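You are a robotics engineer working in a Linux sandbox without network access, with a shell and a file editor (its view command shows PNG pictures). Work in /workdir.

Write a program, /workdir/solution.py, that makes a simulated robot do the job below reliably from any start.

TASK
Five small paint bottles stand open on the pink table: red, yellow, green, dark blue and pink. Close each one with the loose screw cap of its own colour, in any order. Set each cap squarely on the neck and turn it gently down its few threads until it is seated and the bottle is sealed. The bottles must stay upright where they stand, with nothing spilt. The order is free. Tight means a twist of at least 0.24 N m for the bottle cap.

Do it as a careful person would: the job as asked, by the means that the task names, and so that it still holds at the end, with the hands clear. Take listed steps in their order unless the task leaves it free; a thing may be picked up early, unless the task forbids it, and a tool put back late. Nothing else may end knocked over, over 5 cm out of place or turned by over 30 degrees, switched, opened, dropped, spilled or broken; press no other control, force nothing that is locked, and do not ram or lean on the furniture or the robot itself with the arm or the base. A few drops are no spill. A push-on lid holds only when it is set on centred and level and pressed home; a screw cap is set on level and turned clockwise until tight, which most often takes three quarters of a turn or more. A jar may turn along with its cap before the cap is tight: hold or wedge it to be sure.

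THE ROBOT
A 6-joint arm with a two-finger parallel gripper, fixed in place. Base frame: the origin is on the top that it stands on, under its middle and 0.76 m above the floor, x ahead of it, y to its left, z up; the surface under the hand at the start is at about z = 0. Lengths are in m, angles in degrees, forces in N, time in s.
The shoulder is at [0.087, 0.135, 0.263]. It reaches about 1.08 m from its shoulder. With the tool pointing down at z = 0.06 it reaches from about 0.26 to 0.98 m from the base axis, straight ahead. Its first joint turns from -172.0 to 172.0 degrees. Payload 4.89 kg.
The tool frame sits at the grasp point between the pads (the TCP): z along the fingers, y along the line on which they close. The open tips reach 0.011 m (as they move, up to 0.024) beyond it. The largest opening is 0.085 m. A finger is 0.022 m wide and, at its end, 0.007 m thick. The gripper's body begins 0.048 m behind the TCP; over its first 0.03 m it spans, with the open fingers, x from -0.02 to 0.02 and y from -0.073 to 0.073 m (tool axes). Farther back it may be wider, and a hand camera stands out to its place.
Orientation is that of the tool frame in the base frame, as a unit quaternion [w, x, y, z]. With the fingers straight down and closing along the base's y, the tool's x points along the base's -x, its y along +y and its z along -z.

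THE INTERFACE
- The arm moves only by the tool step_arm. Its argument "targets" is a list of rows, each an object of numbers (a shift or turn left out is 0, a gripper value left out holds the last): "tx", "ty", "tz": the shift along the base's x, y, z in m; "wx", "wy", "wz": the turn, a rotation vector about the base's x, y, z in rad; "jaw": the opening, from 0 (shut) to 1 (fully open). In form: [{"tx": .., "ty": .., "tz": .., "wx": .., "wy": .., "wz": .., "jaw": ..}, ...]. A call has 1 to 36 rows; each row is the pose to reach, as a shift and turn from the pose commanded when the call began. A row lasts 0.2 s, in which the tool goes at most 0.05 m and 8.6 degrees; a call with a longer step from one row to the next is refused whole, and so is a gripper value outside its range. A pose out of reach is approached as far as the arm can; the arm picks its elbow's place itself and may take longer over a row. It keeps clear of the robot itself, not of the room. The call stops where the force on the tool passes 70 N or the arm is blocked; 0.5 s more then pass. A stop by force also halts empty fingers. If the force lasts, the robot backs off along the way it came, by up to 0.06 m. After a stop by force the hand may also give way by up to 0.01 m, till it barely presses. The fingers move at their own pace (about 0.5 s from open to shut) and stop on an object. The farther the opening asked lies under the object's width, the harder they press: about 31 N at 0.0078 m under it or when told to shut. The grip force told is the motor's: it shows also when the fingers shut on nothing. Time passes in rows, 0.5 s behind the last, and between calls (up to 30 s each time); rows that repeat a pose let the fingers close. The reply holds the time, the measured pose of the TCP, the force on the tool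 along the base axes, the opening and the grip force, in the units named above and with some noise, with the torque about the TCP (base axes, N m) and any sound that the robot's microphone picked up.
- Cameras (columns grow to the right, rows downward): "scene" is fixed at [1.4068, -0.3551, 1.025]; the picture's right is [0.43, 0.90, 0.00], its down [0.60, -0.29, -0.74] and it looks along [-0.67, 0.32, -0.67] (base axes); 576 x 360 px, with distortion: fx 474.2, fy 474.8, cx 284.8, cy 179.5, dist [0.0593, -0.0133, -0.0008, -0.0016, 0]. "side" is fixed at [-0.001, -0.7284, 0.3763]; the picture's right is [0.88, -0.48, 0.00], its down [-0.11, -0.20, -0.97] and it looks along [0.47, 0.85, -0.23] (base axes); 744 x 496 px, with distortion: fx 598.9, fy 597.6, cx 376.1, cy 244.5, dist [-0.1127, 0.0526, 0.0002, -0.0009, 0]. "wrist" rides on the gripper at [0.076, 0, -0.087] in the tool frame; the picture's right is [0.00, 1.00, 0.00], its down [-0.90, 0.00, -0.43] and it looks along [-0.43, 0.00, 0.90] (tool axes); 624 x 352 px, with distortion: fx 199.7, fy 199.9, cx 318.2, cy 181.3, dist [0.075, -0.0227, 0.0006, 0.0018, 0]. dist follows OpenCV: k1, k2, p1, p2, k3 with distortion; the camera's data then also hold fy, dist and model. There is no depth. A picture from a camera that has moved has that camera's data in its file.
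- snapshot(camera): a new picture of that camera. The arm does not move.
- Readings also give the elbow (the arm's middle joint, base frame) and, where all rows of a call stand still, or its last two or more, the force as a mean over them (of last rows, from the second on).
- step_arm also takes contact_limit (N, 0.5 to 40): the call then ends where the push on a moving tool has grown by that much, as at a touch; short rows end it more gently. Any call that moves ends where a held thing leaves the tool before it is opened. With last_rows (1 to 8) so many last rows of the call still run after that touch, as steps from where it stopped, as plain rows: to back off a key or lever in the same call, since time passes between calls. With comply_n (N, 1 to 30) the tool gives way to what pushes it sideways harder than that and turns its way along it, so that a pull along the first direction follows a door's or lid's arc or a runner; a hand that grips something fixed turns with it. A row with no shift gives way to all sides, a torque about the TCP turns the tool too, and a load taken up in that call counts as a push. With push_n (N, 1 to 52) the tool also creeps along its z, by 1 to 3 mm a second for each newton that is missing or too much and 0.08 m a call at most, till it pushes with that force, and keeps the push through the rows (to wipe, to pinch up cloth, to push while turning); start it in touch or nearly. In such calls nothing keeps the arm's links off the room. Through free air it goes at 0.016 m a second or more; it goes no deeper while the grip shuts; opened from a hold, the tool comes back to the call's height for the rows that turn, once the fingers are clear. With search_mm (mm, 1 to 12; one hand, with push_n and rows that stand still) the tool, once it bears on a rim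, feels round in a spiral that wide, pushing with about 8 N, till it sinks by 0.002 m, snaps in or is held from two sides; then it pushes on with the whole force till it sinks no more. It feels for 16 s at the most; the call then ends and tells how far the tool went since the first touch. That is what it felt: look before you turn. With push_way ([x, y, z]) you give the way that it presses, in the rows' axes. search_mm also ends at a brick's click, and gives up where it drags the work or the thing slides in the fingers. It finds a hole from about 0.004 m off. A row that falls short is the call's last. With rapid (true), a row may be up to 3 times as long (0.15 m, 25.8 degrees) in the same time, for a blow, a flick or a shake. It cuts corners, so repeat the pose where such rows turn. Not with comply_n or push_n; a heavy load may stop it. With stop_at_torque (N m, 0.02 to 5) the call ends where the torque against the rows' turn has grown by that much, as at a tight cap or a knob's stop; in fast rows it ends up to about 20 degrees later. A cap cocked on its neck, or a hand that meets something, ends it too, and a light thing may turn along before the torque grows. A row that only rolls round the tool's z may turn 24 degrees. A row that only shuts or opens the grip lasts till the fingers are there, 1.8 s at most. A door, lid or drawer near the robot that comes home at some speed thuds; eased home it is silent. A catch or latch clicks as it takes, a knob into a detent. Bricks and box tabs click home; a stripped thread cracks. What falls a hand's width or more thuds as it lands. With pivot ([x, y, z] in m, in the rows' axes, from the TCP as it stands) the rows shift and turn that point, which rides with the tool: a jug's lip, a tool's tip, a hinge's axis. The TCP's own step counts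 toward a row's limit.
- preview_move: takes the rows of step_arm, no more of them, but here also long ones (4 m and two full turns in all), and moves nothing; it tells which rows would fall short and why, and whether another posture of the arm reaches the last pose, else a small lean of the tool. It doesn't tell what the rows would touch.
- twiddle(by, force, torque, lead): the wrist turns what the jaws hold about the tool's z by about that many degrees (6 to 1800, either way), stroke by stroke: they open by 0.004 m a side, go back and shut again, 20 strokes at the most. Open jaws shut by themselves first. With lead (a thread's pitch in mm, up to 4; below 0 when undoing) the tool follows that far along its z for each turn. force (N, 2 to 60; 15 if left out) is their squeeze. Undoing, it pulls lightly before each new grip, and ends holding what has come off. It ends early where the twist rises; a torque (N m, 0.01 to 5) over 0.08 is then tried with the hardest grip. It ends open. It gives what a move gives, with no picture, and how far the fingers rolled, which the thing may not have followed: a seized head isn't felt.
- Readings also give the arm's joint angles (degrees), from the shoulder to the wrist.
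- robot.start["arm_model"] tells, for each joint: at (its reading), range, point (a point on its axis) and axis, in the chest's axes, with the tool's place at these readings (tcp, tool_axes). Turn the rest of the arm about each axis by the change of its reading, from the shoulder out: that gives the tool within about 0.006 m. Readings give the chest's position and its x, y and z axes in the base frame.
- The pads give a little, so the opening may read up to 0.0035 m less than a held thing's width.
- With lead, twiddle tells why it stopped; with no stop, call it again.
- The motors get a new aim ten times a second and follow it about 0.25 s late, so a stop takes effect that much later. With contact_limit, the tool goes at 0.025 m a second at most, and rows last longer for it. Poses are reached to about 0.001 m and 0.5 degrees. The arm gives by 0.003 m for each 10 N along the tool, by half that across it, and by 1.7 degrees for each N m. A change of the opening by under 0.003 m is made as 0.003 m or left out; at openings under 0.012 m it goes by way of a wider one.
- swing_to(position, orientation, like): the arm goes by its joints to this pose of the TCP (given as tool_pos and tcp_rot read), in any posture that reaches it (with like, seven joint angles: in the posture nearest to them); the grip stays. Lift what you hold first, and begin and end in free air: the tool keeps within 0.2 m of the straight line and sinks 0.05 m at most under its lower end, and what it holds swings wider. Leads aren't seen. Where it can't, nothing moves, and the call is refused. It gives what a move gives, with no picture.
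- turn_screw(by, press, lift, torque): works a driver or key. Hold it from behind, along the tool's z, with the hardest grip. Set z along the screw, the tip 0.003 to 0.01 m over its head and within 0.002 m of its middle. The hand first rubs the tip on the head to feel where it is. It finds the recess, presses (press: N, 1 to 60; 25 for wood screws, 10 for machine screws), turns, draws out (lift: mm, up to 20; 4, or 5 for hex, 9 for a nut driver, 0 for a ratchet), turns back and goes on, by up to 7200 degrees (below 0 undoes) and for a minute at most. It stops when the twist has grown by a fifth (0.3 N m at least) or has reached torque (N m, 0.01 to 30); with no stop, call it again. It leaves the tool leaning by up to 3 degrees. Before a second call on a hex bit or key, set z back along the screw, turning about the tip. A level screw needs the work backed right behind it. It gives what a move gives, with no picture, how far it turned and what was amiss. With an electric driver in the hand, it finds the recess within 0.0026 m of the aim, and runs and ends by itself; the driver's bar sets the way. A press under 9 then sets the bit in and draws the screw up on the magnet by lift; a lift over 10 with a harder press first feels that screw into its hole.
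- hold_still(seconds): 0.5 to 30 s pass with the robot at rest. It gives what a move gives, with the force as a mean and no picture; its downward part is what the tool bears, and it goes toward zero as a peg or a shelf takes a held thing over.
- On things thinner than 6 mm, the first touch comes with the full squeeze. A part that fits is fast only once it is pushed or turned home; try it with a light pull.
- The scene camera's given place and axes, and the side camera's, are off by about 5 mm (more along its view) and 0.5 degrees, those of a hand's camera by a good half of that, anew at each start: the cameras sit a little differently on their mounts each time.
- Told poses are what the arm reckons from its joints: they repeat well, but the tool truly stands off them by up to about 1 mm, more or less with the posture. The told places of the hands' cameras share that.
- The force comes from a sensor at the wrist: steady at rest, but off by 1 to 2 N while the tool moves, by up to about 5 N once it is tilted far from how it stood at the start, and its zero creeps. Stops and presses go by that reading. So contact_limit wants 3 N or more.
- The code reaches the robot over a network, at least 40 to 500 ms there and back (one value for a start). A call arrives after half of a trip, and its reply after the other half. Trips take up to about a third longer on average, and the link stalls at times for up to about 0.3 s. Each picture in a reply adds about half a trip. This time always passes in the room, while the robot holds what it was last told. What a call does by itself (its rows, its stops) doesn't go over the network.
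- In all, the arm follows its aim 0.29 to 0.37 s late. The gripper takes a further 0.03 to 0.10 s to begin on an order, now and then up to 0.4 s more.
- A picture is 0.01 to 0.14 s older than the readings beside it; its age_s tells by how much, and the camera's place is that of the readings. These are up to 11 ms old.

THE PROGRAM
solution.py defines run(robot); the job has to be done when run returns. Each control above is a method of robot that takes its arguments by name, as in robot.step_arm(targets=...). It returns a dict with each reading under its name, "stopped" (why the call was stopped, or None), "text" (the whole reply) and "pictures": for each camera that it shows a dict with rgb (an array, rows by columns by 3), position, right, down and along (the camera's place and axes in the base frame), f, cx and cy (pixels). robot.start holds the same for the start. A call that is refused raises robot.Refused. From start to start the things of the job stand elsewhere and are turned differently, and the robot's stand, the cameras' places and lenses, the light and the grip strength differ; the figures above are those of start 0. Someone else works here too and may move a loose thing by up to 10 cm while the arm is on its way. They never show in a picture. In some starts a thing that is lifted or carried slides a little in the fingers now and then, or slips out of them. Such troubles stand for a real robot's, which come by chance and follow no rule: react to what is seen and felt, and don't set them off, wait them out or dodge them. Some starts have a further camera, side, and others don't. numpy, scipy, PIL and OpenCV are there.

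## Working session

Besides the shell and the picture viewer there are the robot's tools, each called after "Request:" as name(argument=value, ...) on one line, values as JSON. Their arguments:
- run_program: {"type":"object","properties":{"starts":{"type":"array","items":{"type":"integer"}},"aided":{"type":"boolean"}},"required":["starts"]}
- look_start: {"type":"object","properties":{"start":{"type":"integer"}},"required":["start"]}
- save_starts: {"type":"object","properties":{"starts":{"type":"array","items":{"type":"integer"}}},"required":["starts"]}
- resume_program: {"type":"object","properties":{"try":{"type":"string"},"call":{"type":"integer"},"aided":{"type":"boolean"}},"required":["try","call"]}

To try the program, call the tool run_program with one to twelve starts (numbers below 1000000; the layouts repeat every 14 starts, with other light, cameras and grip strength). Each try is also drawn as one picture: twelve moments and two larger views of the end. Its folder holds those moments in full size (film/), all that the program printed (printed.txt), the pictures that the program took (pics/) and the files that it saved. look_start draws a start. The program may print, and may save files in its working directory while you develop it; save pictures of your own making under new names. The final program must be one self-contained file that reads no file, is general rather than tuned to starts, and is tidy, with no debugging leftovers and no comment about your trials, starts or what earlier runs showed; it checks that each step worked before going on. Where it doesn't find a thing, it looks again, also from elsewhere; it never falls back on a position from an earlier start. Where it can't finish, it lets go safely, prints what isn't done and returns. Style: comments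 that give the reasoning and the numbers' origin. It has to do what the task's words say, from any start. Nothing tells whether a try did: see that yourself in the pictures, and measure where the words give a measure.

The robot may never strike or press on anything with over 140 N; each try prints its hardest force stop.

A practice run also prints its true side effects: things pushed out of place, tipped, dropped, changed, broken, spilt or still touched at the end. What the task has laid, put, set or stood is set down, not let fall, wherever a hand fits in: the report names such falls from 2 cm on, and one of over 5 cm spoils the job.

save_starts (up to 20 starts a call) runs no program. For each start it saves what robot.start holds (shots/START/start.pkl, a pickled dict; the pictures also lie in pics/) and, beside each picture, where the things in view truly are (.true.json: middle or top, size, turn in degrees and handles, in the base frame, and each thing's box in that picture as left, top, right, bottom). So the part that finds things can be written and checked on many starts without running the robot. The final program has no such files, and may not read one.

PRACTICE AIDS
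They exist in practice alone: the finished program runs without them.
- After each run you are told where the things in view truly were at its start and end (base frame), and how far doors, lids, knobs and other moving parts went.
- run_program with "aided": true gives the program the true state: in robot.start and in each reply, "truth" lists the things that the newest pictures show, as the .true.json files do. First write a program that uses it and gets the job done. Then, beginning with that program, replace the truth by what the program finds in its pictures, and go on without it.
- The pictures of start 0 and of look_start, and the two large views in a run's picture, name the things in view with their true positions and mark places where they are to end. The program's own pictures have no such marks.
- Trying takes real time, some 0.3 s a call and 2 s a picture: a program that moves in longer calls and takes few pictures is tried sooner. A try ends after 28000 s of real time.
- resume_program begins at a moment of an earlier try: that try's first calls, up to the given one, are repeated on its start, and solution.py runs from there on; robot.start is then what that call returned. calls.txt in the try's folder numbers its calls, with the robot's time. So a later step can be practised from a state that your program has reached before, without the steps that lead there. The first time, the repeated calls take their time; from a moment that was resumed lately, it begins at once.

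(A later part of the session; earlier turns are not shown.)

Request:
run_program(starts=[79,80,81,82,83,84,85,86,87,88,89,90])

```text
start 79: the program ran to its end; ended at 1022 s after 544 calls; force stops 0; side effects: none; picture: runs/033_start79/film.png
truly, at the start (base frame, m): bottle of green watercolour middle [0.754, -0.02, 0.055], turned -143.0 degrees; bottle of red watercolour middle [0.266, -0.361, 0.055], turned -121.0 degrees; bottle of yellow watercolour middle [0.463, -0.151, 0.055], turned -180.0 degrees; bottle of dark blue watercolour middle [0.211, -0.493, 0.055], turned 51.0 degrees; bottle of pink watercolour middle [0.609, 0.063, 0.055], turned 109.0 degrees; bottle cap middle [0.587, -0.163, 0.008], turned 45.0 degrees; bottle cap middle [0.481, -0.269, 0.008], turned 45.0 degrees; bottle cap middle [0.693, -0.057, 0.008], turned 45.0 degrees; scalloped card middle [0.37, 0.075, 0.001], turned 20.0 degrees; bottle cap middle [0.375, -0.375, 0.008], turned 45.0 degrees; innermost cup of the lying stack middle [0.225, -0.037, 0.03], turned -13.0 degrees; stacked paper cup middle [0.226, -0.032, 0.029], turned 175.0 degrees; stacked paper cup middle [0.227, -0.027, 0.028], turned 154.0 degrees; stacked paper cup middle [0.228, -0.021, 0.027], turned -20.0 degrees; stacked paper cup middle [0.229, -0.016, 0.027], turned -5.0 degrees; stacked paper cup middle [0.23, -0.01, 0.026], turned -159.0 degrees
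truly, at the end (base frame, m): bottle of green watercolour middle [0.755, -0.022, 0.055], turned -164.0 degrees; bottle of red watercolour middle [0.265, -0.36, 0.055], turned -128.0 degrees; bottle of yellow watercolour middle [0.463, -0.152, 0.055], turned 158.0 degrees; bottle of dark blue watercolour middle [0.212, -0.491, 0.055], turned 40.0 degrees; bottle of pink watercolour middle [0.607, 0.062, 0.055], turned 95.0 degrees; bottle cap middle [0.607, 0.062, 0.106], turned 25.0 degrees; bottle cap middle [0.755, -0.022, 0.106], turned -130.0 degrees; bottle cap middle [0.463, -0.152, 0.106], turned 108.0 degrees; needle guard middle [0.641, 0.221, 0.005], turned -42.0 degrees; scalloped card middle [0.37, 0.075, 0.001], turned 20.0 degrees; green-hub syringe middle [0.69, 0.221, 0.005], turned -49.0 degrees; yellow-hub syringe middle [0.668, 0.25, 0.005], turned -42.0 degrees; green-hub syringe plunger middle [0.714, 0.242, 0.006], slid to -0.0 (shut 0.0, open 0.053); blank scalloped card middle [0.596, 0.317, 0.001], turned -155.0 degrees; yellow-hub syringe plunger middle [0.706, 0.293, 0.007], slid to 0.0255 (shut 0.0, open 0.053); spare paper cup middle [0.481, 0.375, 0.029], turned 65.0 degrees
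truly, parts that move: blue-hub syringe plunger slides from 0 (shut) to 53 (open) mm: 30.6 at the start, 30.6 to 30.6 on the way, 30.6 at the end; turntable plate turns from 0 (shut) to 360 (open) degrees: -0 at the start, -0 to -0 on the way, -0 at the end; green-hub syringe plunger slides from 0 (shut) to 53 (open) mm: -0 at the start, -0 to -0 on the way, -0 at the end; yellow-hub syringe plunger slides from 0 (shut) to 53 (open) mm: 25.5 at the start, 25.5 to 25.5 on the way, 25.5 at the end
The dark blue bottle is closed, with a twist of 0.29 N m.
The red bottle is closed, with a twist of 0.28 N m.
The yellow bottle is closed, with a twist of 0.29 N m.
The green bottle is closed, with a twist of 0.28 N m.
The pink bottle is closed, with a twist of 0.28 N m.

start 80: the program ran to its end; ended at 923 s after 501 calls; force stops 1, the hardest at 75 N; side effects: none; picture: runs/033_start80/film.png
truly, at the start (base frame, m): bottle of green watercolour middle [0.544, -0.124, 0.055], turned -168.0 degrees; bottle of red watercolour middle [0.462, -0.18, 0.055], turned -4.0 degrees; bottle of yellow watercolour middle [0.348, -0.247, 0.055], turned 169.0 degrees; bottle of dark blue watercolour middle [0.305, -0.416, 0.055], turned -103.0 degrees; bottle of pink watercolour middle [0.906, 0.134, 0.055], turned -39.0 degrees; bottle cap middle [0.587, -0.163, 0.008], turned 45.0 degrees; bottle cap middle [0.693, -0.057, 0.008], turned 45.0 degrees; bottle cap middle [0.481, -0.269, 0.008], turned 45.0 degrees; scalloped card middle [0.37, 0.075, 0.001], turned 20.0 degrees; innermost cup of the lying stack middle [0.225, -0.037, 0.03], turned -13.0 degrees; stacked paper cup middle [0.226, -0.032, 0.029], turned 175.0 degrees; stacked paper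 cup middle [0.227, -0.027, 0.028], turned 154.0 degrees; stacked paper cup middle [0.228, -0.021, 0.027], turned -20.0 degrees; stacked paper cup middle [0.229, -0.016, 0.027], turned -5.0 degrees; stacked paper cup middle [0.23, -0.01, 0.026], turned -159.0 degrees; stacked paper cup middle [0.231, -0.005, 0.025], turned 169.0 degrees
truly, at the end (base frame, m): bottle of green watercolour middle [0.543, -0.123, 0.055], turned -179.0 degrees; bottle of red watercolour middle [0.463, -0.178, 0.055], turned -21.0 degrees; bottle of yellow watercolour middle [0.348, -0.247, 0.055], turned 153.0 degrees; bottle of dark blue watercolour middle [0.306, -0.414, 0.055], turned -123.0 degrees; bottle of pink watercolour middle [0.905, 0.137, 0.055], turned -61.0 degrees; bottle cap middle [0.543, -0.123, 0.106], turned 111.0 degrees; bottle cap middle [0.463, -0.178, 0.106], turned 125.0 degrees; bottle cap middle [0.348, -0.247, 0.106], turned 90.0 degrees; scalloped card middle [0.37, 0.075, 0.001], turned 20.0 degrees; innermost cup of the lying stack middle [0.225, -0.037, 0.03], turned -13.0 degrees; stacked paper cup middle [0.226, -0.032, 0.029], turned 175.0 degrees; stacked paper cup middle [0.227, -0.027, 0.028], turned 154.0 degrees; stacked paper cup middle [0.228, -0.021, 0.027], turned -20.0 degrees; stacked paper cup middle [0.229, -0.016, 0.027], turned -5.0 degrees; stacked paper cup middle [0.23, -0.01, 0.026], turned -159.0 degrees; stacked paper cup middle [0.231, -0.005, 0.025], turned 169.0 degrees
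truly, parts that move: blue-hub syringe plunger slides from 0 (shut) to 53 (open) mm: 30.6 at the start, 30.6 to 30.6 on the way, 30.6 at the end; turntable plate turns from 0 (shut) to 360 (open) degrees: -0 at the start, -0 to -0 on the way, -0 at the end; green-hub syringe plunger slides from 0 (shut) to 53 (open) mm: -0 at the start, -0 to -0 on the way, -0 at the end; yellow-hub syringe plunger slides from 0 (shut) to 53 (open) mm: 25.5 at the start, 25.5 to 25.5 on the way, 25.5 at the end
The dark blue bottle is closed, with a twist of 0.28 N m.
The red bottle is closed, with a twist of 0.33 N m.
The yellow bottle is closed, with a twist of 0.34 N m.
Setback at the green bottle: the press on the cap was cut short.
The pink bottle is closed, with a twist of 0.27 N m.
The green bottle is closed, with a twist of 0.31 N m.

start 81: the program ran to its end; ended at 956 s after 581 calls; force stops 0; side effects: none; picture: runs/033_start81/film.png
truly, at the start (base frame, m): bottle of green watercolour middle [0.78, 0.165, 0.055], turned -141.0 degrees; bottle of red watercolour middle [0.605, -0.234, 0.055], turned -89.0 degrees; bottle of yellow watercolour middle [0.786, -0.059, 0.055], turned 77.0 degrees; bottle of dark blue watercolour middle [0.31, -0.479, 0.055], turned 155.0 degrees; bottle of pink watercolour middle [0.601, 0.139, 0.055], turned 6.0 degrees; blank scalloped card middle [0.632, 0.352, 0.001], turned -155.0 degrees; yellow-hub syringe middle [0.703, 0.286, 0.005], turned -42.0 degrees; green-hub syringe middle [0.725, 0.257, 0.005], turned -49.0 degrees; green-hub syringe plunger middle [0.749, 0.277, 0.006], slid to -0.0 (shut 0.0, open 0.053); scalloped card middle [0.405, 0.111, 0.001], turned 20.0 degrees; spare paper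 cup middle [0.516, 0.41, 0.029], turned 65.0 degrees; yellow-hub syringe plunger middle [0.741, 0.328, 0.007], slid to 0.0255 (shut 0.0, open 0.053); bottle cap middle [0.728, -0.021, 0.008], turned 45.0 degrees; bottle cap middle [0.834, 0.085, 0.008], turned 45.0 degrees; lab beaker middle [0.605, 0.499, 0.048], turned 75.0 degrees; cup of dark blue water middle [0.338, 0.383, 0.029], turned 139.0 degrees
truly, at the end (base frame, m): bottle of green watercolour middle [0.781, 0.167, 0.055], turned -152.0 degrees; bottle of red watercolour middle [0.605, -0.231, 0.055], turned -116.0 degrees; bottle of yellow watercolour middle [0.785, -0.057, 0.055], turned 62.0 degrees; bottle of dark blue watercolour middle [0.31, -0.48, 0.055], turned 141.0 degrees; bottle of pink watercolour middle [0.601, 0.138, 0.055], turned 0.0 degrees; bottle cap middle [0.601, 0.138, 0.106], turned 133.0 degrees; bottle cap middle [0.781, 0.167, 0.106], turned -49.0 degrees; scalloped card middle [0.405, 0.111, 0.001], turned 20.0 degrees; needle guard middle [0.677, 0.257, 0.005], turned -42.0 degrees; blank scalloped card middle [0.632, 0.352, 0.001], turned -155.0 degrees; spare paper cup middle [0.516, 0.41, 0.029], turned 65.0 degrees; yellow-hub syringe middle [0.703, 0.286, 0.005], turned -42.0 degrees; green-hub syringe middle [0.725, 0.257, 0.005], turned -49.0 degrees; green-hub syringe plunger middle [0.749, 0.277, 0.006], slid to -0.0 (shut 0.0, open 0.053); bottle cap middle [0.785, -0.057, 0.106], turned -35.0 degrees; yellow-hub syringe plunger middle [0.741, 0.328, 0.007], slid to 0.0255 (shut 0.0, open 0.053)
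truly, parts that move: green-hub syringe plunger slides from 0 (shut) to 53 (open) mm: -0 at the start, -0 to -0 on the way, -0 at the end; yellow-hub syringe plunger slides from 0 (shut) to 53 (open) mm: 25.5 at the start, 25.5 to 25.5 on the way, 25.5 at the end; blue-hub syringe plunger slides from 0 (shut) to 53 (open) mm: 30.6 at the start, 30.6 to 30.6 on the way, 30.6 at the end; turntable plate turns from 0 (shut) to 360 (open) degrees: -0 at the start, -0 to -0 on the way, -0 at the end
The dark blue bottle is closed, with a twist of 0.28 N m.
The red bottle is closed, with a twist of 0.34 N m.
The yellow bottle is closed, with a twist of 0.28 N m.
The green bottle is closed, with a twist of 0.28 N m.
The pink bottle is closed, with a twist of 0.28 N m.

start 82: the program ran to its end; ended at 828 s after 471 calls; force stops 0; side effects: none; picture: runs/033_start82/film.png
truly, at the start (base frame, m): bottle of green watercolour middle [0.524, 0.214, 0.055], turned -30.0 degrees; bottle of red watercolour middle [0.514, -0.121, 0.055], turned 125.0 degrees; bottle of yellow watercolour middle [0.443, -0.25, 0.055], turned -65.0 degrees; bottle of dark blue watercolour middle [0.287, -0.371, 0.055], turned -21.0 degrees; bottle of pink watercolour middle [0.915, 0.294, 0.055], turned -10.0 degrees; bottle cap middle [0.728, -0.021, 0.008], turned 45.0 degrees; needle guard middle [0.677, 0.256, 0.005], turned -42.0 degrees; bottle cap middle [0.622, -0.127, 0.008], turned 45.0 degrees; scalloped card middle [0.405, 0.111, 0.001], turned 20.0 degrees; bottle cap middle [0.834, 0.085, 0.008], turned 45.0 degrees; green-hub syringe middle [0.725, 0.257, 0.005], turned -49.0 degrees; green-hub syringe plunger middle [0.749, 0.277, 0.006],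 slid to -0.0 (shut 0.0, open 0.053); yellow-hub syringe middle [0.703, 0.286, 0.005], turned -42.0 degrees; blank scalloped card middle [0.632, 0.352, 0.001], turned -155.0 degrees; yellow-hub syringe plunger middle [0.741, 0.328, 0.007], slid to 0.0255 (shut 0.0, open 0.053); bottle cap middle [0.516, -0.233, 0.008], turned 45.0 degrees
truly, at the end (base frame, m): bottle of green watercolour middle [0.527, 0.212, 0.055], turned -51.0 degrees; bottle of red watercolour middle [0.516, -0.122, 0.055], turned 107.0 degrees; bottle of yellow watercolour middle [0.445, -0.247, 0.055], turned -79.0 degrees; bottle of dark blue watercolour middle [0.287, -0.37, 0.055], turned -38.0 degrees; bottle of pink watercolour middle [0.917, 0.294, 0.055], turned -21.0 degrees; bottle cap middle [0.917, 0.294, 0.106], turned 140.0 degrees; green-hub syringe plunger middle [0.749, 0.277, 0.006], slid to -0.0 (shut 0.0, open 0.053); yellow-hub syringe plunger middle [0.741, 0.328, 0.007], slid to 0.0255 (shut 0.0, open 0.053); green-hub syringe middle [0.725, 0.257, 0.005], turned -49.0 degrees; yellow-hub syringe middle [0.703, 0.286, 0.005], turned -42.0 degrees; sponge middle [0.834, 0.452, 0.016]; needle guard middle [0.677, 0.256, 0.005], turned -42.0 degrees; blank scalloped card middle [0.632, 0.352, 0.001], turned -155.0 degrees; bottle cap middle [0.527, 0.212, 0.106], turned 136.0 degrees; bowl middle [0.743, 0.566, 0.026], turned 45.0 degrees; lab beaker middle [0.605, 0.498, 0.048], turned 75.0 degrees
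truly, parts that move: green-hub syringe plunger slides from 0 (shut) to 53 (open) mm: -0 at the start, -0 to -0 on the way, -0 at the end; yellow-hub syringe plunger slides from 0 (shut) to 53 (open) mm: 25.5 at the start, 25.5 to 25.5 on the way, 25.5 at the end; blue-hub syringe plunger slides from 0 (shut) to 53 (open) mm: 30.6 at the start, 30.6 to 30.6 on the way, 30.6 at the end; turntable plate turns from 0 (shut) to 360 (open) degrees: -0 at the start, -0 to -0 on the way, -0 at the end
The dark blue bottle is closed, with a twist of 0.28 N m.
The red bottle is closed, with a twist of 0.27 N m.
The yellow bottle is closed, with a twist of 0.32 N m.
The green bottle is closed, with a twist of 0.34 N m.
The pink bottle is closed, with a twist of 0.33 N m.

start 83: the program ran to its end; ended at 958 s after 579 calls; force stops 0; side effects: none; picture: runs/033_start83/film.png
truly, at the start (base frame, m): bottle of green watercolour middle [0.852, 0.182, 0.055], turned -7.0 degrees; bottle of red watercolour middle [0.354, -0.29, 0.055], turned 22.0 degrees; bottle of yellow watercolour middle [0.537, -0.106, 0.055], turned 21.0 degrees; bottle of dark blue watercolour middle [0.261, -0.47, 0.055], turned 123.0 degrees; bottle of pink watercolour middle [0.975, 0.139, 0.055], turned 30.0 degrees; innermost cup of the lying stack middle [0.296, -0.037, 0.03], turned -13.0 degrees; stacked paper cup middle [0.297, -0.032, 0.029], turned 175.0 degrees; stacked paper cup middle [0.298, -0.027, 0.028], turned 154.0 degrees; stacked paper cup middle [0.299, -0.021, 0.027], turned -20.0 degrees; stacked paper cup middle [0.3, -0.016, 0.027], turned -5.0 degrees; stacked paper cup middle [0.301, -0.01, 0.026], turned -159.0 degrees; stacked paper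 cup middle [0.302, -0.005, 0.025], turned 169.0 degrees; bottle cap middle [0.552, -0.269, 0.008], turned 45.0 degrees; scalloped card middle [0.44, 0.075, 0.001], turned 20.0 degrees; blue-hub syringe middle [0.262, -0.235, 0.005], turned 149.0 degrees; bottle cap middle [0.658, -0.163, 0.008], turned 45.0 degrees
truly, at the end (base frame, m): bottle of green watercolour middle [0.852, 0.183, 0.055], turned -20.0 degrees; bottle of red watercolour middle [0.353, -0.289, 0.055], turned 8.0 degrees; bottle of yellow watercolour middle [0.537, -0.105, 0.055], turned 8.0 degrees; bottle of dark blue watercolour middle [0.261, -0.47, 0.055], turned 115.0 degrees; bottle of pink watercolour middle [0.978, 0.142, 0.055], turned 16.0 degrees; bottle cap middle [0.852, 0.183, 0.106], turned 141.0 degrees; bottle cap middle [0.978, 0.142, 0.106], turned 128.0 degrees; green-hub syringe plunger middle [0.784, 0.242, 0.006], slid to -0.0 (shut 0.0, open 0.053); green-hub syringe middle [0.76, 0.221, 0.005], turned -49.0 degrees; yellow-hub syringe plunger middle [0.777, 0.293, 0.007], slid to 0.0255 (shut 0.0, open 0.053); yellow-hub syringe middle [0.738, 0.25, 0.005], turned -42.0 degrees; needle guard middle [0.712, 0.221, 0.005], turned -42.0 degrees; sponge middle [0.87, 0.417, 0.016]; blank scalloped card middle [0.667, 0.317, 0.001], turned -155.0 degrees
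truly, parts that move: blue-hub syringe plunger slides from 0 (shut) to 53 (open) mm: 30.6 at the start, 30.6 to 30.6 on the way, 30.6 at the end; turntable plate turns from 0 (shut) to 360 (open) degrees: -0 at the start, -0 to -0 on the way, -0 at the end; green-hub syringe plunger slides from 0 (shut) to 53 (open) mm: -0 at the start, -0 to -0 on the way, -0 at the end; yellow-hub syringe plunger slides from 0 (shut) to 53 (open) mm: 25.5 at the start, 25.5 to 25.5 on the way, 25.5 at the end
The dark blue bottle is closed, with a twist of 0.34 N m.
The red bottle is closed, with a twist of 0.37 N m.
The yellow bottle is closed, with a twist of 0.28 N m.
The green bottle is closed, with a twist of 0.36 N m.
The pink bottle is closed, with a twist of 0.29 N m.

start 84: the program ran to its end; ended at 945 s after 485 calls; force stops 0; side effects: none; picture: runs/033_start84/film.png
truly, at the start (base frame, m): bottle of green watercolour middle [0.665, -0.165, 0.055], turned -72.0 degrees; bottle of red watercolour middle [0.516, -0.028, 0.055], turned -11.0 degrees; bottle of yellow watercolour middle [0.619, -0.016, 0.055], turned 68.0 degrees; bottle of dark blue watercolour middle [0.317, -0.125, 0.055], turned -22.0 degrees; bottle of pink watercolour middle [0.868, 0.156, 0.055], turned -159.0 degrees; cup of dark blue water middle [0.338, 0.383, 0.029], turned 139.0 degrees; cup of yellow water middle [0.265, 0.329, 0.029], turned 92.0 degrees; scalloped card middle [0.405, 0.111, 0.001], turned 20.0 degrees; spare paper cup middle [0.516, 0.41, 0.029], turned 65.0 degrees; bottle cap middle [0.311, 0.502, 0.106], turned 33.0 degrees; cup of green water middle [0.396, 0.453, 0.029], turned -174.0 degrees; cup of red water middle [0.209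, 0.258, 0.029], turned 45.0 degrees; bottle cap middle [0.369, 0.55, 0.106], turned 41.0 degrees; cup of turquoise water middle [0.239, 0.423, 0.029], turned -33.0 degrees; cup of pink water middle [0.474, 0.495, 0.029], turned -127.0 degrees; bottle of violet watercolour middle [0.311, 0.502, 0.055], turned 33.0 degrees
truly, at the end (base frame, m): bottle of green watercolour middle [0.664, -0.164, 0.055], turned -79.0 degrees; bottle of red watercolour middle [0.516, -0.027, 0.055], turned -21.0 degrees; bottle of yellow watercolour middle [0.617, -0.013, 0.055], turned 49.0 degrees; bottle of dark blue watercolour middle [0.317, -0.123, 0.055], turned -28.0 degrees; bottle of pink watercolour middle [0.865, 0.158, 0.055], turned -170.0 degrees; bottle cap middle [0.865, 0.158, 0.106], turned -146.0 degrees; green-hub syringe middle [0.725, 0.257, 0.005], turned -49.0 degrees; green-hub syringe plunger middle [0.749, 0.277, 0.006], slid to -0.0 (shut 0.0, open 0.053); needle guard middle [0.677, 0.257, 0.005], turned -42.0 degrees; yellow-hub syringe middle [0.703, 0.286, 0.005], turned -42.0 degrees; bottle cap middle [0.617, -0.013, 0.106], turned -63.0 degrees; yellow-hub syringe plunger middle [0.741, 0.328, 0.007], slid to 0.0255 (shut 0.0, open 0.053); blank scalloped card middle [0.632, 0.352, 0.001], turned -155.0 degrees; sponge middle [0.834, 0.453, 0.016]; bottle cap middle [0.516, -0.027, 0.106], turned 147.0 degrees; bottle cap middle [0.664, -0.164, 0.106], turned 112.0 degrees
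truly, parts that move: blue-hub syringe plunger slides from 0 (shut) to 53 (open) mm: 30.6 at the start, 30.6 to 30.6 on the way, 30.6 at the end; turntable plate turns from 0 (shut) to 360 (open) degrees: -0 at the start, -0 to -0 on the way, -0 at the end; green-hub syringe plunger slides from 0 (shut) to 53 (open) mm: -0 at the start, -0 to -0 on the way, -0 at the end; yellow-hub syringe plunger slides from 0 (shut) to 53 (open) mm: 25.5 at the start, 25.5 to 25.5 on the way, 25.5 at the end
The dark blue bottle is closed, with a twist of 0.29 N m.
The red bottle is closed, with a twist of 0.28 N m.
The yellow bottle is closed, with a twist of 0.27 N m.
The green bottle is closed, with a twist of 0.28 N m.
The pink bottle is closed, with a twist of 0.28 N m.

start 85: the program ran to its end; ended at 808 s after 463 calls; force stops 0; side effects: none; picture: runs/033_start85/film.png
truly, at the start (base frame, m): bottle of green watercolour middle [0.479, 0.008, 0.055], turned 85.0 degrees; bottle of red watercolour middle [0.325, -0.199, 0.055], turned -90.0 degrees; bottle of yellow watercolour middle [0.492, -0.089, 0.055], turned -126.0 degrees; bottle of dark blue watercolour middle [0.246, -0.355, 0.055], turned 153.0 degrees; bottle of pink watercolour middle [0.933, 0.18, 0.055], turned -160.0 degrees; bottle cap middle [0.375, -0.375, 0.008], turned 45.0 degrees; bottle cap middle [0.481, -0.269, 0.008], turned 45.0 degrees; blue-hub syringe plunger middle [0.159, -0.288, 0.007], slid to 0.0306 (shut 0.0, open 0.053); blue-hub syringe middle [0.191, -0.235, 0.005], turned 149.0 degrees; needle guard middle [0.094, -0.307, 0.003], turned 115.0 degrees
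truly, at the end (base frame, m): bottle of green watercolour middle [0.477, 0.011, 0.055], turned 71.0 degrees; bottle of red watercolour middle [0.325, -0.196, 0.055], turned -104.0 degrees; bottle of yellow watercolour middle [0.491, -0.089, 0.055], turned -140.0 degrees; bottle of dark blue watercolour middle [0.247, -0.351, 0.055], turned 138.0 degrees; bottle of pink watercolour middle [0.93, 0.18, 0.055], turned -175.0 degrees; bottle cap middle [0.93, 0.18, 0.106], turned 131.0 degrees; green-hub syringe plunger middle [0.714, 0.242, 0.006], slid to -0.0 (shut 0.0, open 0.053); green-hub syringe middle [0.69, 0.221, 0.005], turned -49.0 degrees; yellow-hub syringe plunger middle [0.706, 0.293, 0.007], slid to 0.0255 (shut 0.0, open 0.053); yellow-hub syringe middle [0.668, 0.25, 0.005], turned -42.0 degrees; sponge middle [0.799, 0.417, 0.016]; blank scalloped card middle [0.596, 0.317, 0.001], turned -155.0 degrees; bowl middle [0.707, 0.53, 0.026], turned 45.0 degrees
truly, parts that move: blue-hub syringe plunger slides from 0 (shut) to 53 (open) mm: 30.6 at the start, 30.6 to 30.6 on the way, 30.6 at the end; turntable plate turns from 0 (shut) to 360 (open) degrees: -0 at the start, -0 to -0 on the way, -0 at the end; green-hub syringe plunger slides from 0 (shut) to 53 (open) mm: -0 at the start, -0 to -0 on the way, -0 at the end; yellow-hub syringe plunger slides from 0 (shut) to 53 (open) mm: 25.5 at the start, 25.5 to 25.5 on the way, 25.5 at the end
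The dark blue bottle is closed, with a twist of 0.27 N m.
The red bottle is closed, with a twist of 0.28 N m.
The yellow bottle is closed, with a twist of 0.27 N m.
The green bottle is closed, with a twist of 0.34 N m.
The pink bottle is closed, with a twist of 0.28 N m.

start 86: the program ran to its end; ended at 1041 s after 614 calls; force stops 0; side effects: none; picture: runs/033_start86/film.png
truly, at the start (base frame, m): bottle of green watercolour middle [0.644, 0.193, 0.055], turned 102.0 degrees; bottle of red watercolour middle [0.472, -0.197, 0.055], turned -179.0 degrees; bottle of yellow watercolour middle [0.598, -0.304, 0.055], turned 113.0 degrees; bottle of dark blue watercolour middle [0.548, -0.155, 0.055], turned 158.0 degrees; bottle of pink watercolour middle [0.747, 0.007, 0.055], turned -161.0 degrees; scalloped card middle [0.44, 0.075, 0.001], turned 20.0 degrees; innermost cup of the lying stack middle [0.296, -0.037, 0.03], turned -13.0 degrees; stacked paper cup middle [0.297, -0.032, 0.029], turned 175.0 degrees; stacked paper cup middle [0.298, -0.027, 0.028], turned 154.0 degrees; stacked paper cup middle [0.299, -0.021, 0.027], turned -20.0 degrees; stacked paper cup middle [0.3, -0.016, 0.027], turned -5.0 degrees; stacked paper cup middle [0.301, -0.01, 0.026], turned -159.0 degrees; stacked paper cup middle [0.302, -0.005, 0.025], turned 169.0 degrees; bottle cap middle [0.658, -0.163, 0.008], turned 45.0 degrees; bottle cap middle [0.552, -0.269, 0.008], turned 45.0 degrees; bottle cap middle [0.764, -0.057, 0.008], turned 45.0 degrees
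truly, at the end (base frame, m): bottle of green watercolour middle [0.645, 0.192, 0.055], turned 90.0 degrees; bottle of red watercolour middle [0.471, -0.201, 0.055], turned 144.0 degrees; bottle of yellow watercolour middle [0.597, -0.305, 0.055], turned 106.0 degrees; bottle of dark blue watercolour middle [0.547, -0.156, 0.055], turned 145.0 degrees; bottle of pink watercolour middle [0.746, 0.008, 0.055], turned -175.0 degrees; bottle cap middle [0.746, 0.008, 0.106], turned 117.0 degrees; bottle cap middle [0.645, 0.192, 0.106], turned 178.0 degrees; bottle cap middle [0.547, -0.156, 0.106], turned 163.0 degrees; needle guard middle [0.712, 0.221, 0.005], turned -42.0 degrees; green-hub syringe middle [0.76, 0.221, 0.005], turned -49.0 degrees; green-hub syringe plunger middle [0.784, 0.242, 0.006], slid to -0.0 (shut 0.0, open 0.053); yellow-hub syringe middle [0.738, 0.25, 0.005], turned -42.0 degrees; bottle cap middle [0.471, -0.201, 0.106], turned -139.0 degrees; scalloped card middle [0.44, 0.075, 0.001], turned 20.0 degrees; yellow-hub syringe plunger middle [0.777, 0.293, 0.007], slid to 0.0255 (shut 0.0, open 0.053); blank scalloped card middle [0.667, 0.317, 0.001], turned -155.0 degrees
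truly, parts that move: blue-hub syringe plunger slides from 0 (shut) to 53 (open) mm: 30.6 at the start, 30.6 to 30.6 on the way, 30.6 at the end; turntable plate turns from 0 (shut) to 360 (open) degrees: -0 at the start, -0 to -0 on the way, -0 at the end; green-hub syringe plunger slides from 0 (shut) to 53 (open) mm: -0 at the start, -0 to -0 on the way, -0 at the end; yellow-hub syringe plunger slides from 0 (shut) to 53 (open) mm: 25.5 at the start, 25.5 to 25.5 on the way, 25.5 at the end
The dark blue bottle is closed, with a twist of 0.27 N m.
The red bottle is closed, with a twist of 0.29 N m.
The yellow bottle is closed, with a twist of 0.27 N m.
The green bottle is closed, with a twist of 0.28 N m.
The pink bottle is closed, with a twist of 0.28 N m.

start 87: the program ran to its end; ended at 867 s after 465 calls; force stops 0; side effects: none; picture: runs/033_start87/film.png
truly, at the start (base frame, m): bottle of green watercolour middle [0.606, -0.234, 0.055], turned 158.0 degrees; bottle of red watercolour middle [0.467, -0.127, 0.055], turned -57.0 degrees; bottle of yellow watercolour middle [0.534, -0.074, 0.055], turned 142.0 degrees; bottle of dark blue watercolour middle [0.211, -0.472, 0.055], turned 117.0 degrees; bottle of pink watercolour middle [0.666, 0.105, 0.055], turned 17.0 degrees; bottle cap middle [0.587, -0.163, 0.008], turned 45.0 degrees; bottle cap middle [0.693, -0.057, 0.008], turned 45.0 degrees; scalloped card middle [0.37, 0.075, 0.001], turned 20.0 degrees; bottle cap middle [0.481, -0.269, 0.008], turned 45.0 degrees; bottle cap middle [0.799, 0.049, 0.008], turned 45.0 degrees; green-hub syringe middle [0.69, 0.221, 0.005], turned -49.0 degrees; green-hub syringe plunger middle [0.714, 0.242, 0.006], slid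 to -0.0 (shut 0.0, open 0.053); stacked paper cup middle [0.228, -0.021, 0.027], turned -20.0 degrees; stacked paper cup middle [0.229, -0.016, 0.027], turned -5.0 degrees; stacked paper cup middle [0.227, -0.027, 0.028], turned 154.0 degrees; stacked paper cup middle [0.23, -0.01, 0.026], turned -159.0 degrees
truly, at the end (base frame, m): bottle of green watercolour middle [0.607, -0.234, 0.055], turned 146.0 degrees; bottle of red watercolour middle [0.468, -0.125, 0.055], turned -71.0 degrees; bottle of yellow watercolour middle [0.534, -0.072, 0.055], turned 128.0 degrees; bottle of dark blue watercolour middle [0.213, -0.469, 0.055], turned 105.0 degrees; bottle of pink watercolour middle [0.668, 0.107, 0.055], turned -1.0 degrees; bottle cap middle [0.668, 0.107, 0.106], turned 126.0 degrees; bottle cap middle [0.534, -0.072, 0.106], turned 6.0 degrees; needle guard middle [0.641, 0.221, 0.005], turned -42.0 degrees; green-hub syringe middle [0.69, 0.221, 0.005], turned -49.0 degrees; yellow-hub syringe middle [0.668, 0.25, 0.005], turned -42.0 degrees; green-hub syringe plunger middle [0.714, 0.242, 0.006], slid to -0.0 (shut 0.0, open 0.053); bottle cap middle [0.468, -0.125, 0.106], turned 175.0 degrees; blank scalloped card middle [0.596, 0.317, 0.001], turned -155.0 degrees; yellow-hub syringe plunger middle [0.706, 0.293, 0.007], slid to 0.0255 (shut 0.0, open 0.053); scalloped card middle [0.37, 0.075, 0.001], turned 20.0 degrees; spare paper cup middle [0.481, 0.375, 0.029], turned 65.0 degrees
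truly, parts that move: green-hub syringe plunger slides from 0 (shut) to 53 (open) mm: -0 at the start, -0 to -0 on the way, -0 at the end; blue-hub syringe plunger slides from 0 (shut) to 53 (open) mm: 30.6 at the start, 30.6 to 30.6 on the way, 30.6 at the end; turntable plate turns from 0 (shut) to 360 (open) degrees: -0 at the start, -0 to -0 on the way, -0 at the end; yellow-hub syringe plunger slides from 0 (shut) to 53 (open) mm: 25.5 at the start, 25.5 to 25.5 on the way, 25.5 at the end
The dark blue bottle is closed, with a twist of 0.35 N m.
The red bottle is closed, with a twist of 0.33 N m.
The yellow bottle is closed, with a twist of 0.27 N m.
The green bottle is closed, with a twist of 0.28 N m.
The pink bottle is closed, with a twist of 0.34 N m.

start 88: the program ran to its end; ended at 945 s after 536 calls; force stops 2, the hardest at 84 N; side effects: none; picture: runs/033_start88/film.png
truly, at the start (base frame, m): bottle of green watercolour middle [0.551, -0.22, 0.055], turned 84.0 degrees; bottle of red watercolour middle [0.352, -0.14, 0.055], turned 85.0 degrees; bottle of yellow watercolour middle [0.529, -0.083, 0.055], turned -13.0 degrees; bottle of dark blue watercolour middle [0.132, -0.457, 0.055], turned -30.0 degrees; bottle of pink watercolour middle [0.641, 0.083, 0.055], turned -103.0 degrees; bottle cap middle [0.516, -0.304, 0.008], turned 45.0 degrees; bottle cap middle [0.41, -0.41, 0.008], turned 45.0 degrees; blue-hub syringe middle [0.227, -0.27, 0.005], turned 149.0 degrees; bottle cap middle [0.622, -0.198, 0.008], turned 45.0 degrees; innermost cup of the lying stack middle [0.26, -0.073, 0.03], turned -13.0 degrees; stacked paper cup middle [0.261, -0.067, 0.029], turned 175.0 degrees; stacked paper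 cup middle [0.262, -0.062, 0.028], turned 154.0 degrees; blue-hub syringe plunger middle [0.195, -0.324, 0.007], slid to 0.0306 (shut 0.0, open 0.053); stacked paper cup middle [0.263, -0.057, 0.027], turned -20.0 degrees; stacked paper cup middle [0.264, -0.051, 0.027], turned -5.0 degrees; stacked paper cup middle [0.265, -0.046, 0.026], turned -159.0 degrees
truly, at the end (base frame, m): bottle of green watercolour middle [0.551, -0.217, 0.055], turned 67.0 degrees; bottle of red watercolour middle [0.354, -0.137, 0.055], turned 53.0 degrees; bottle of yellow watercolour middle [0.527, -0.081, 0.055], turned -38.0 degrees; bottle of dark blue watercolour middle [0.132, -0.457, 0.055], turned -48.0 degrees; bottle of pink watercolour middle [0.639, 0.085, 0.055], turned -116.0 degrees; bottle cap middle [0.354, -0.137, 0.106], turned 121.0 degrees; innermost cup of the lying stack middle [0.26, -0.073, 0.03], turned -13.0 degrees; stacked paper cup middle [0.261, -0.067, 0.029], turned 175.0 degrees; stacked paper cup middle [0.262, -0.062, 0.028], turned 154.0 degrees; stacked paper cup middle [0.263, -0.057, 0.027], turned -20.0 degrees; stacked paper cup middle [0.264, -0.051, 0.027], turned -5.0 degrees; stacked paper cup middle [0.265, -0.046, 0.026], turned -159.0 degrees; stacked paper cup middle [0.266, -0.04, 0.025], turned 169.0 degrees; bottle cap middle [0.527, -0.081, 0.106], turned 42.0 degrees; scalloped card middle [0.405, 0.04, 0.001], turned 20.0 degrees; bottle cap middle [0.551, -0.217, 0.106], turned 98.0 degrees
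truly, parts that move: blue-hub syringe plunger slides from 0 (shut) to 53 (open) mm: 30.6 at the start, 30.6 to 30.6 on the way, 30.6 at the end; turntable plate turns from 0 (shut) to 360 (open) degrees: -0 at the start, -0 to -0 on the way, -0 at the end; green-hub syringe plunger slides from 0 (shut) to 53 (open) mm: -0 at the start, -0 to -0 on the way, -0 at the end; yellow-hub syringe plunger slides from 0 (shut) to 53 (open) mm: 25.5 at the start, 25.5 to 25.5 on the way, 25.5 at the end
The dark blue bottle is closed, with a twist of 0.29 N m.
Setback at the red bottle: the press on the cap was cut short.
The yellow bottle is closed, with a twist of 0.27 N m.
The green bottle is closed, with a twist of 0.28 N m.
The pink bottle is closed, with a twist of 0.27 N m.
Setback at the red bottle: the press on the cap was cut short.
The red bottle is closed, with a twist of 0.29 N m.

start 89: the program ran to its end; ended at 833 s after 509 calls; force stops 0; side effects: none; picture: runs/033_start89/film.png
truly, at the start (base frame, m): bottle of green watercolour middle [0.486, -0.038, 0.055], turned 168.0 degrees; bottle of red watercolour middle [0.269, -0.28, 0.055], turned -164.0 degrees; bottle of yellow watercolour middle [0.598, -0.051, 0.055], turned -21.0 degrees; bottle of dark blue watercolour middle [0.335, -0.092, 0.055], turned 149.0 degrees; bottle of pink watercolour middle [0.881, 0.116, 0.055], turned 159.0 degrees; bottle cap middle [0.375, -0.375, 0.008], turned 45.0 degrees; bottle cap middle [0.481, -0.269, 0.008], turned 45.0 degrees; blue-hub syringe middle [0.191, -0.235, 0.005], turned 149.0 degrees; blue-hub syringe plunger middle [0.159, -0.288, 0.007], slid to 0.0306 (shut 0.0, open 0.053); cocktail stick middle [0.121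, -0.192, 0.001], turned 145.0 degrees; needle guard middle [0.094, -0.307, 0.003], turned 115.0 degrees; bottle cap middle [0.587, -0.163, 0.008], turned 45.0 degrees; innermost cup of the lying stack middle [0.225, -0.037, 0.03], turned -13.0 degrees; stacked paper cup middle [0.226, -0.032, 0.029], turned 175.0 degrees; cocktail stick middle [0.096, -0.177, 0.001], turned 152.0 degrees; stacked paper cup middle [0.227, -0.027, 0.028], turned 154.0 degrees
truly, at the end (base frame, m): bottle of green watercolour middle [0.484, -0.038, 0.055], turned 152.0 degrees; bottle of red watercolour middle [0.268, -0.28, 0.055], turned -174.0 degrees; bottle of yellow watercolour middle [0.597, -0.051, 0.055], turned -36.0 degrees; bottle of dark blue watercolour middle [0.334, -0.091, 0.055], turned 141.0 degrees; bottle of pink watercolour middle [0.881, 0.114, 0.055], turned 150.0 degrees; bottle cap middle [0.881, 0.114, 0.106], turned -150.0 degrees; green-hub syringe plunger middle [0.714, 0.242, 0.006], slid to -0.0 (shut 0.0, open 0.053); green-hub syringe middle [0.69, 0.221, 0.005], turned -49.0 degrees; yellow-hub syringe middle [0.668, 0.25, 0.005], turned -42.0 degrees; yellow-hub syringe plunger middle [0.706, 0.293, 0.007], slid to 0.0255 (shut 0.0, open 0.053); needle guard middle [0.641, 0.221, 0.005], turned -42.0 degrees; bottle cap middle [0.597, -0.051, 0.106], turned 132.0 degrees; sponge middle [0.799, 0.417, 0.016]; blank scalloped card middle [0.596, 0.316, 0.001], turned -155.0 degrees; bottle cap middle [0.484, -0.038, 0.106], turned 113.0 degrees
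truly, parts that move: blue-hub syringe plunger slides from 0 (shut) to 53 (open) mm: 30.6 at the start, 30.6 to 30.6 on the way, 30.6 at the end; turntable plate turns from 0 (shut) to 360 (open) degrees: -0 at the start, -0 to -0 on the way, -0 at the end; green-hub syringe plunger slides from 0 (shut) to 53 (open) mm: -0 at the start, -0 to -0 on the way, -0 at the end; yellow-hub syringe plunger slides from 0 (shut) to 53 (open) mm: 25.5 at the start, 25.5 to 25.5 on the way, 25.5 at the end
The dark blue bottle is closed, with a twist of 0.34 N m.
The red bottle is closed, with a twist of 0.34 N m.
The yellow bottle is closed, with a twist of 0.32 N m.
The green bottle is closed, with a twist of 0.29 N m.
The pink bottle is closed, with a twist of 0.28 N m.

start 90: the program ran to its end; ended at 952 s after 506 calls; force stops 0; side effects: none; picture: runs/033_start90/film.png
truly, at the start (base frame, m): bottle of green watercolour middle [0.74, 0.004, 0.055], turned 128.0 degrees; bottle of red watercolour middle [0.462, -0.189, 0.055], turned -142.0 degrees; bottle of yellow watercolour middle [0.384, -0.144, 0.055], turned -118.0 degrees; bottle of dark blue watercolour middle [0.148, -0.354, 0.055], turned -73.0 degrees; bottle of pink watercolour middle [0.583, 0.057, 0.055], turned 110.0 degrees; bottle cap middle [0.375, -0.375, 0.008], turned 45.0 degrees; blue-hub syringe plunger middle [0.159, -0.288, 0.007], slid to 0.0306 (shut 0.0, open 0.053); blue-hub syringe middle [0.191, -0.235, 0.005], turned 149.0 degrees; bottle cap middle [0.481, -0.269, 0.008], turned 45.0 degrees; needle guard middle [0.094, -0.307, 0.003], turned 115.0 degrees
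truly, at the end (base frame, m): bottle of green watercolour middle [0.74, 0.004, 0.055], turned 122.0 degrees; bottle of red watercolour middle [0.46, -0.188, 0.055], turned -152.0 degrees; bottle of yellow watercolour middle [0.382, -0.142, 0.055], turned -129.0 degrees; bottle of dark blue watercolour middle [0.149, -0.352, 0.055], turned -90.0 degrees; bottle of pink watercolour middle [0.581, 0.056, 0.055], turned 101.0 degrees; bottle cap middle [0.581, 0.056, 0.106], turned 54.0 degrees; bottle cap middle [0.74, 0.004, 0.106], turned -141.0 degrees; scalloped card middle [0.37, 0.075, 0.001], turned 20.0 degrees; bottle cap middle [0.382, -0.142, 0.106], turned 167.0 degrees; bottle cap middle [0.46, -0.188, 0.106], turned 131.0 degrees; green-hub syringe middle [0.69, 0.221, 0.005], turned -49.0 degrees; yellow-hub syringe middle [0.668, 0.25, 0.005], turned -42.0 degrees; blank scalloped card middle [0.596, 0.317, 0.001], turned -155.0 degrees; green-hub syringe plunger middle [0.714, 0.242, 0.006], slid to -0.0 (shut 0.0, open 0.053); spare paper cup middle [0.481, 0.375, 0.029], turned 65.0 degrees; stacked paper cup middle [0.231, -0.005, 0.025], turned 169.0 degrees
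truly, parts that move: blue-hub syringe plunger slides from 0 (shut) to 53 (open) mm: 30.6 at the start, 30.6 to 30.6 on the way, 30.6 at the end; turntable plate turns from 0 (shut) to 360 (open) degrees: -0 at the start, -0 to -0 on the way, -0 at the end; green-hub syringe plunger slides from 0 (shut) to 53 (open) mm: -0 at the start, -0 to -0 on the way, -0 at the end; yellow-hub syringe plunger slides from 0 (shut) to 53 (open) mm: 25.5 at the start, 25.5 to 25.5 on the way, 25.5 at the end
The dark blue bottle is closed, with a twist of 0.27 N m.
The red bottle is closed, with a twist of 0.29 N m.
The yellow bottle is closed, with a twist of 0.32 N m.
The green bottle is closed, with a twist of 0.27 N m.
The pink bottle is closed, with a twist of 0.27 N m.
```

```bash
cd /workdir && python3 summ.py 033 | cut -c1-420; cat /tmp/s11.py; python3 /tmp/s11.py 033 | tail -70
```

```text
== 033_start79
   plain: x7 x3 x2 x17 x2 calls 544 1021.5 | aside max 5.0 min 0.57 top min 0.52
== 033_start80
   #349 grip20N rim134.9 x2 125.4 r125.4 r124.6 r123.9 r123.0 r123.0 #382 top137.8 {#388 tighten/step stopped in row 6: the force on the tool passed its limit at 75 N (the readings are from af} 54N z137.4 => Setback at the green bottle: the press on the cap was cut short.
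   plain: x7 x1 x8 x1 - calls 501 922.9 | aside max 5.0 min 0.52 top min 0.45
== 033_start81
   plain: x5 x20 x7 x10 x1 calls 581 955.9 | aside max 6.7 min 0.62 top min 0.42
== 033_start82
   plain: x2 x1 x3 x7 x4 calls 471 827.9 | aside max 4.4 min 0.59 top min 0.56
== 033_start83
   SURVEY25 no(bottle pink [0.5524 0.3727] 0.58; 18.8 0.51) SURVEY24 no(bottle pink [0.5507 0.3721] 0.57; 19.6 0.56) #159 grip18N rim134.4 x5 125.0 r125.0 r124.3 r123.3 r122.3 r122.3 #201 top137.6 17 22 27 33 36 58N z137.5 => OK
   plain: x1 x1 x4 x1 calls 579 958.3 | aside max 2.6 min 0.59 top min 0.52
== 033_start84
   plain: x6 x4 x8 x3 x1 calls 485 944.8 | aside max 7.3 min 0.54 top min 0.51
== 033_start85
   plain: x1 x1 x3 x3 x8 calls 463 807.7 | aside max 6.2 min 0.55 top min 0.46
== 033_start86
   plain: x3 x24 x2 x24 x2 calls 614 1040.8 | aside max 5.2 min 0.60 top min 0.55
== 033_start87
   plain: x2 x1 x6 x1 x1 calls 465 866.7 | aside max 6.8 min 0.63 top min 0.42
== 033_start88
   low0.32 #174 grip18N rim134.7 x3 125.3 r125.3 r124.5 r123.4 r122.6 r122.6 #210 top137.7 {#216 tighten/step stopped in row 6: the force on the tool passed its limit at 84 N (the readings are from af} 57N z137.7 => Setback at the red bottle: the press on the cap was cut short.
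   #487 top137.8 {#493 tighten/step stopped in row 6: the force on the tool passed its limit at 81 N (the readings are from af} 56N z137.7 => Setback at the red bottle: the press on the cap was cut short.
   plain: x4 x5 x7 x5 - calls 536 944.5 | aside max 7.2 min 0.51 top min 0.32
== 033_start89
   plain: x3 x5 x6 x3 x15 calls 509 833.2 | aside max 7.6 min 0.52 top min 0.38
== 033_start90
   plain: x18 x1 x2 x5 x3 calls 506 951.9 | aside max 8.5 min 0.61 top min 0.46
import re,glob,sys,numpy as np
rows=[]
for run in sys.argv[1:]:
  for f in sorted(glob.glob('/workdir/runs/%s*/log.txt'%run)):
    cur=[];z=[];p=None
    for l in open(f):
        if l.startswith('>>'):
            if cur:
                t=np.array(cur)-np.mean(z[-3:]); k=np.where(t>0.15)[0]
                n=len(t)-k[0] if len(k) else 0
                rows.append((f.split('/')[-2],n,t,p,l[3:].strip()))
            cur=[];z=[]
        m=re.match(r'(\d+) (\S*) t (\S+) d\[(.*?)\] (\[.*?\]).*roll (\S+) F (\[.*?\]) T (\[.*?\]) w (\S+) (\S+)(.*)',l)
        if not m: continue
        if m[2]=='tighten': z.append(eval(m[8])[2])
        if m[2]=='tighten/step' and float(m[6])>-158: cur.append(eval(m[8])[2]); p=eval(m[5])[:2]
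print(len(rows),np.bincount([r[1] for r in rows]))
for r in rows:
    if r[1]>=8: print(r[0],'L',int(r[0].split('start')[1])%14,r[3],' '.join('%.0f'%(100*x) for x in r[2][-r[1]:]),r[4][:40])
60 [ 0  0  0  0  1  4  9 16 14  9  5  1  1]
033_start79 L 9 [0.4604, -0.1495] 17 17 20 24 19 19 30 20 30 35 30 The yellow bottle is closed, with a twis
033_start79 L 9 [0.7519, -0.0199] 15 19 23 23 20 24 22 27 31 35 The green bottle is closed, with a twist
033_start79 L 9 [0.605, 0.0633] 15 15 21 26 30 26 30 28 The pink bottle is closed, with a twist 
033_start80 L 10 [0.4643, -0.1797] 19 23 22 20 33 23 33 33 The red bottle is closed, with a twist o
033_start80 L 10 [0.3492, -0.2477] 17 18 18 21 24 21 28 37 31 The yellow bottle is closed, with a twis
033_start80 L 10 [0.9074, 0.1364] 20 21 27 27 28 24 22 30 28 30 The pink bottle is closed, with a twist 
033_start81 L 11 [0.6049, -0.2337] 21 21 20 26 22 29 23 29 33 35 The red bottle is closed, with a twist o
033_start81 L 11 [0.7861, -0.0583] 18 17 24 22 19 30 32 25 30 The yellow bottle is closed, with a twis
033_start81 L 11 [0.603, 0.1366] 16 16 20 22 28 27 29 29 29 The pink bottle is closed, with a twist 
033_start83 L 13 [0.3535, -0.29] 16 21 23 26 26 23 38 37 The red bottle is closed, with a twist o
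033_start83 L 13 [0.9762, 0.1405] 15 18 20 21 26 25 29 29 32 The pink bottle is closed, with a twist 
033_start84 L 0 [0.5177, -0.0269] 16 20 21 27 26 30 27 30 The red bottle is closed, with a twist o
033_start84 L 0 [0.6195, -0.0129] 19 21 23 21 27 25 27 29 31 The yellow bottle is closed, with a twis
033_start84 L 0 [0.6667, -0.1643] 16 20 22 26 26 26 30 30 The green bottle is closed, with a twist
033_start84 L 0 [0.8684, 0.1589] 17 17 24 23 26 26 29 27 31 The pink bottle is closed, with a twist 
033_start85 L 1 [0.3266, -0.1949] 16 19 21 26 27 23 30 34 The red bottle is closed, with a twist o
033_start85 L 1 [0.9313, 0.1795] 15 17 20 24 23 24 29 36 The pink bottle is closed, with a twist 
033_start86 L 2 [0.4704, -0.199] 17 16 17 19 18 21 21 24 25 33 29 34 The red bottle is closed, with a twist o
033_start86 L 2 [0.6442, 0.1935] 15 19 22 27 25 28 25 35 The green bottle is closed, with a twist
033_start86 L 2 [0.7435, 0.0087] 16 14 22 22 24 30 28 34 The pink bottle is closed, with a twist 
033_start87 L 3 [0.4689, -0.1266] 16 18 21 25 25 27 32 35 The red bottle is closed, with a twist o
033_start87 L 3 [0.6688, 0.1055] 15 18 18 25 22 28 24 33 35 The pink bottle is closed, with a twist 
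033_start88 L 4 [0.5294, -0.0801] 18 19 22 18 26 30 20 25 34 28 The yellow bottle is closed, with a twis
033_start88 L 4 [0.5498, -0.2186] 18 19 24 24 26 32 30 31 The green bottle is closed, with a twist
033_start88 L 4 [0.6395, 0.0871] 18 22 23 27 27 23 32 29 The pink bottle is closed, with a twist 
033_start88 L 4 [0.3545, -0.1391] 20 21 26 23 19 29 25 32 26 34 The red bottle is closed, with a twist o
033_start89 L 5 [0.5977, -0.0492] 15 17 22 22 22 26 26 32 33 The yellow bottle is closed, with a twis
033_start89 L 5 [0.4854, -0.0355] 18 18 22 19 25 24 31 29 35 The green bottle is closed, with a twist
033_start90 L 6 [0.4617, -0.186] 19 19 24 24 24 33 31 35 The red bottle is closed, with a twist o
033_start90 L 6 [0.3827, -0.1407] 16 18 20 23 26 24 32 31 The yellow bottle is closed, with a twis
```

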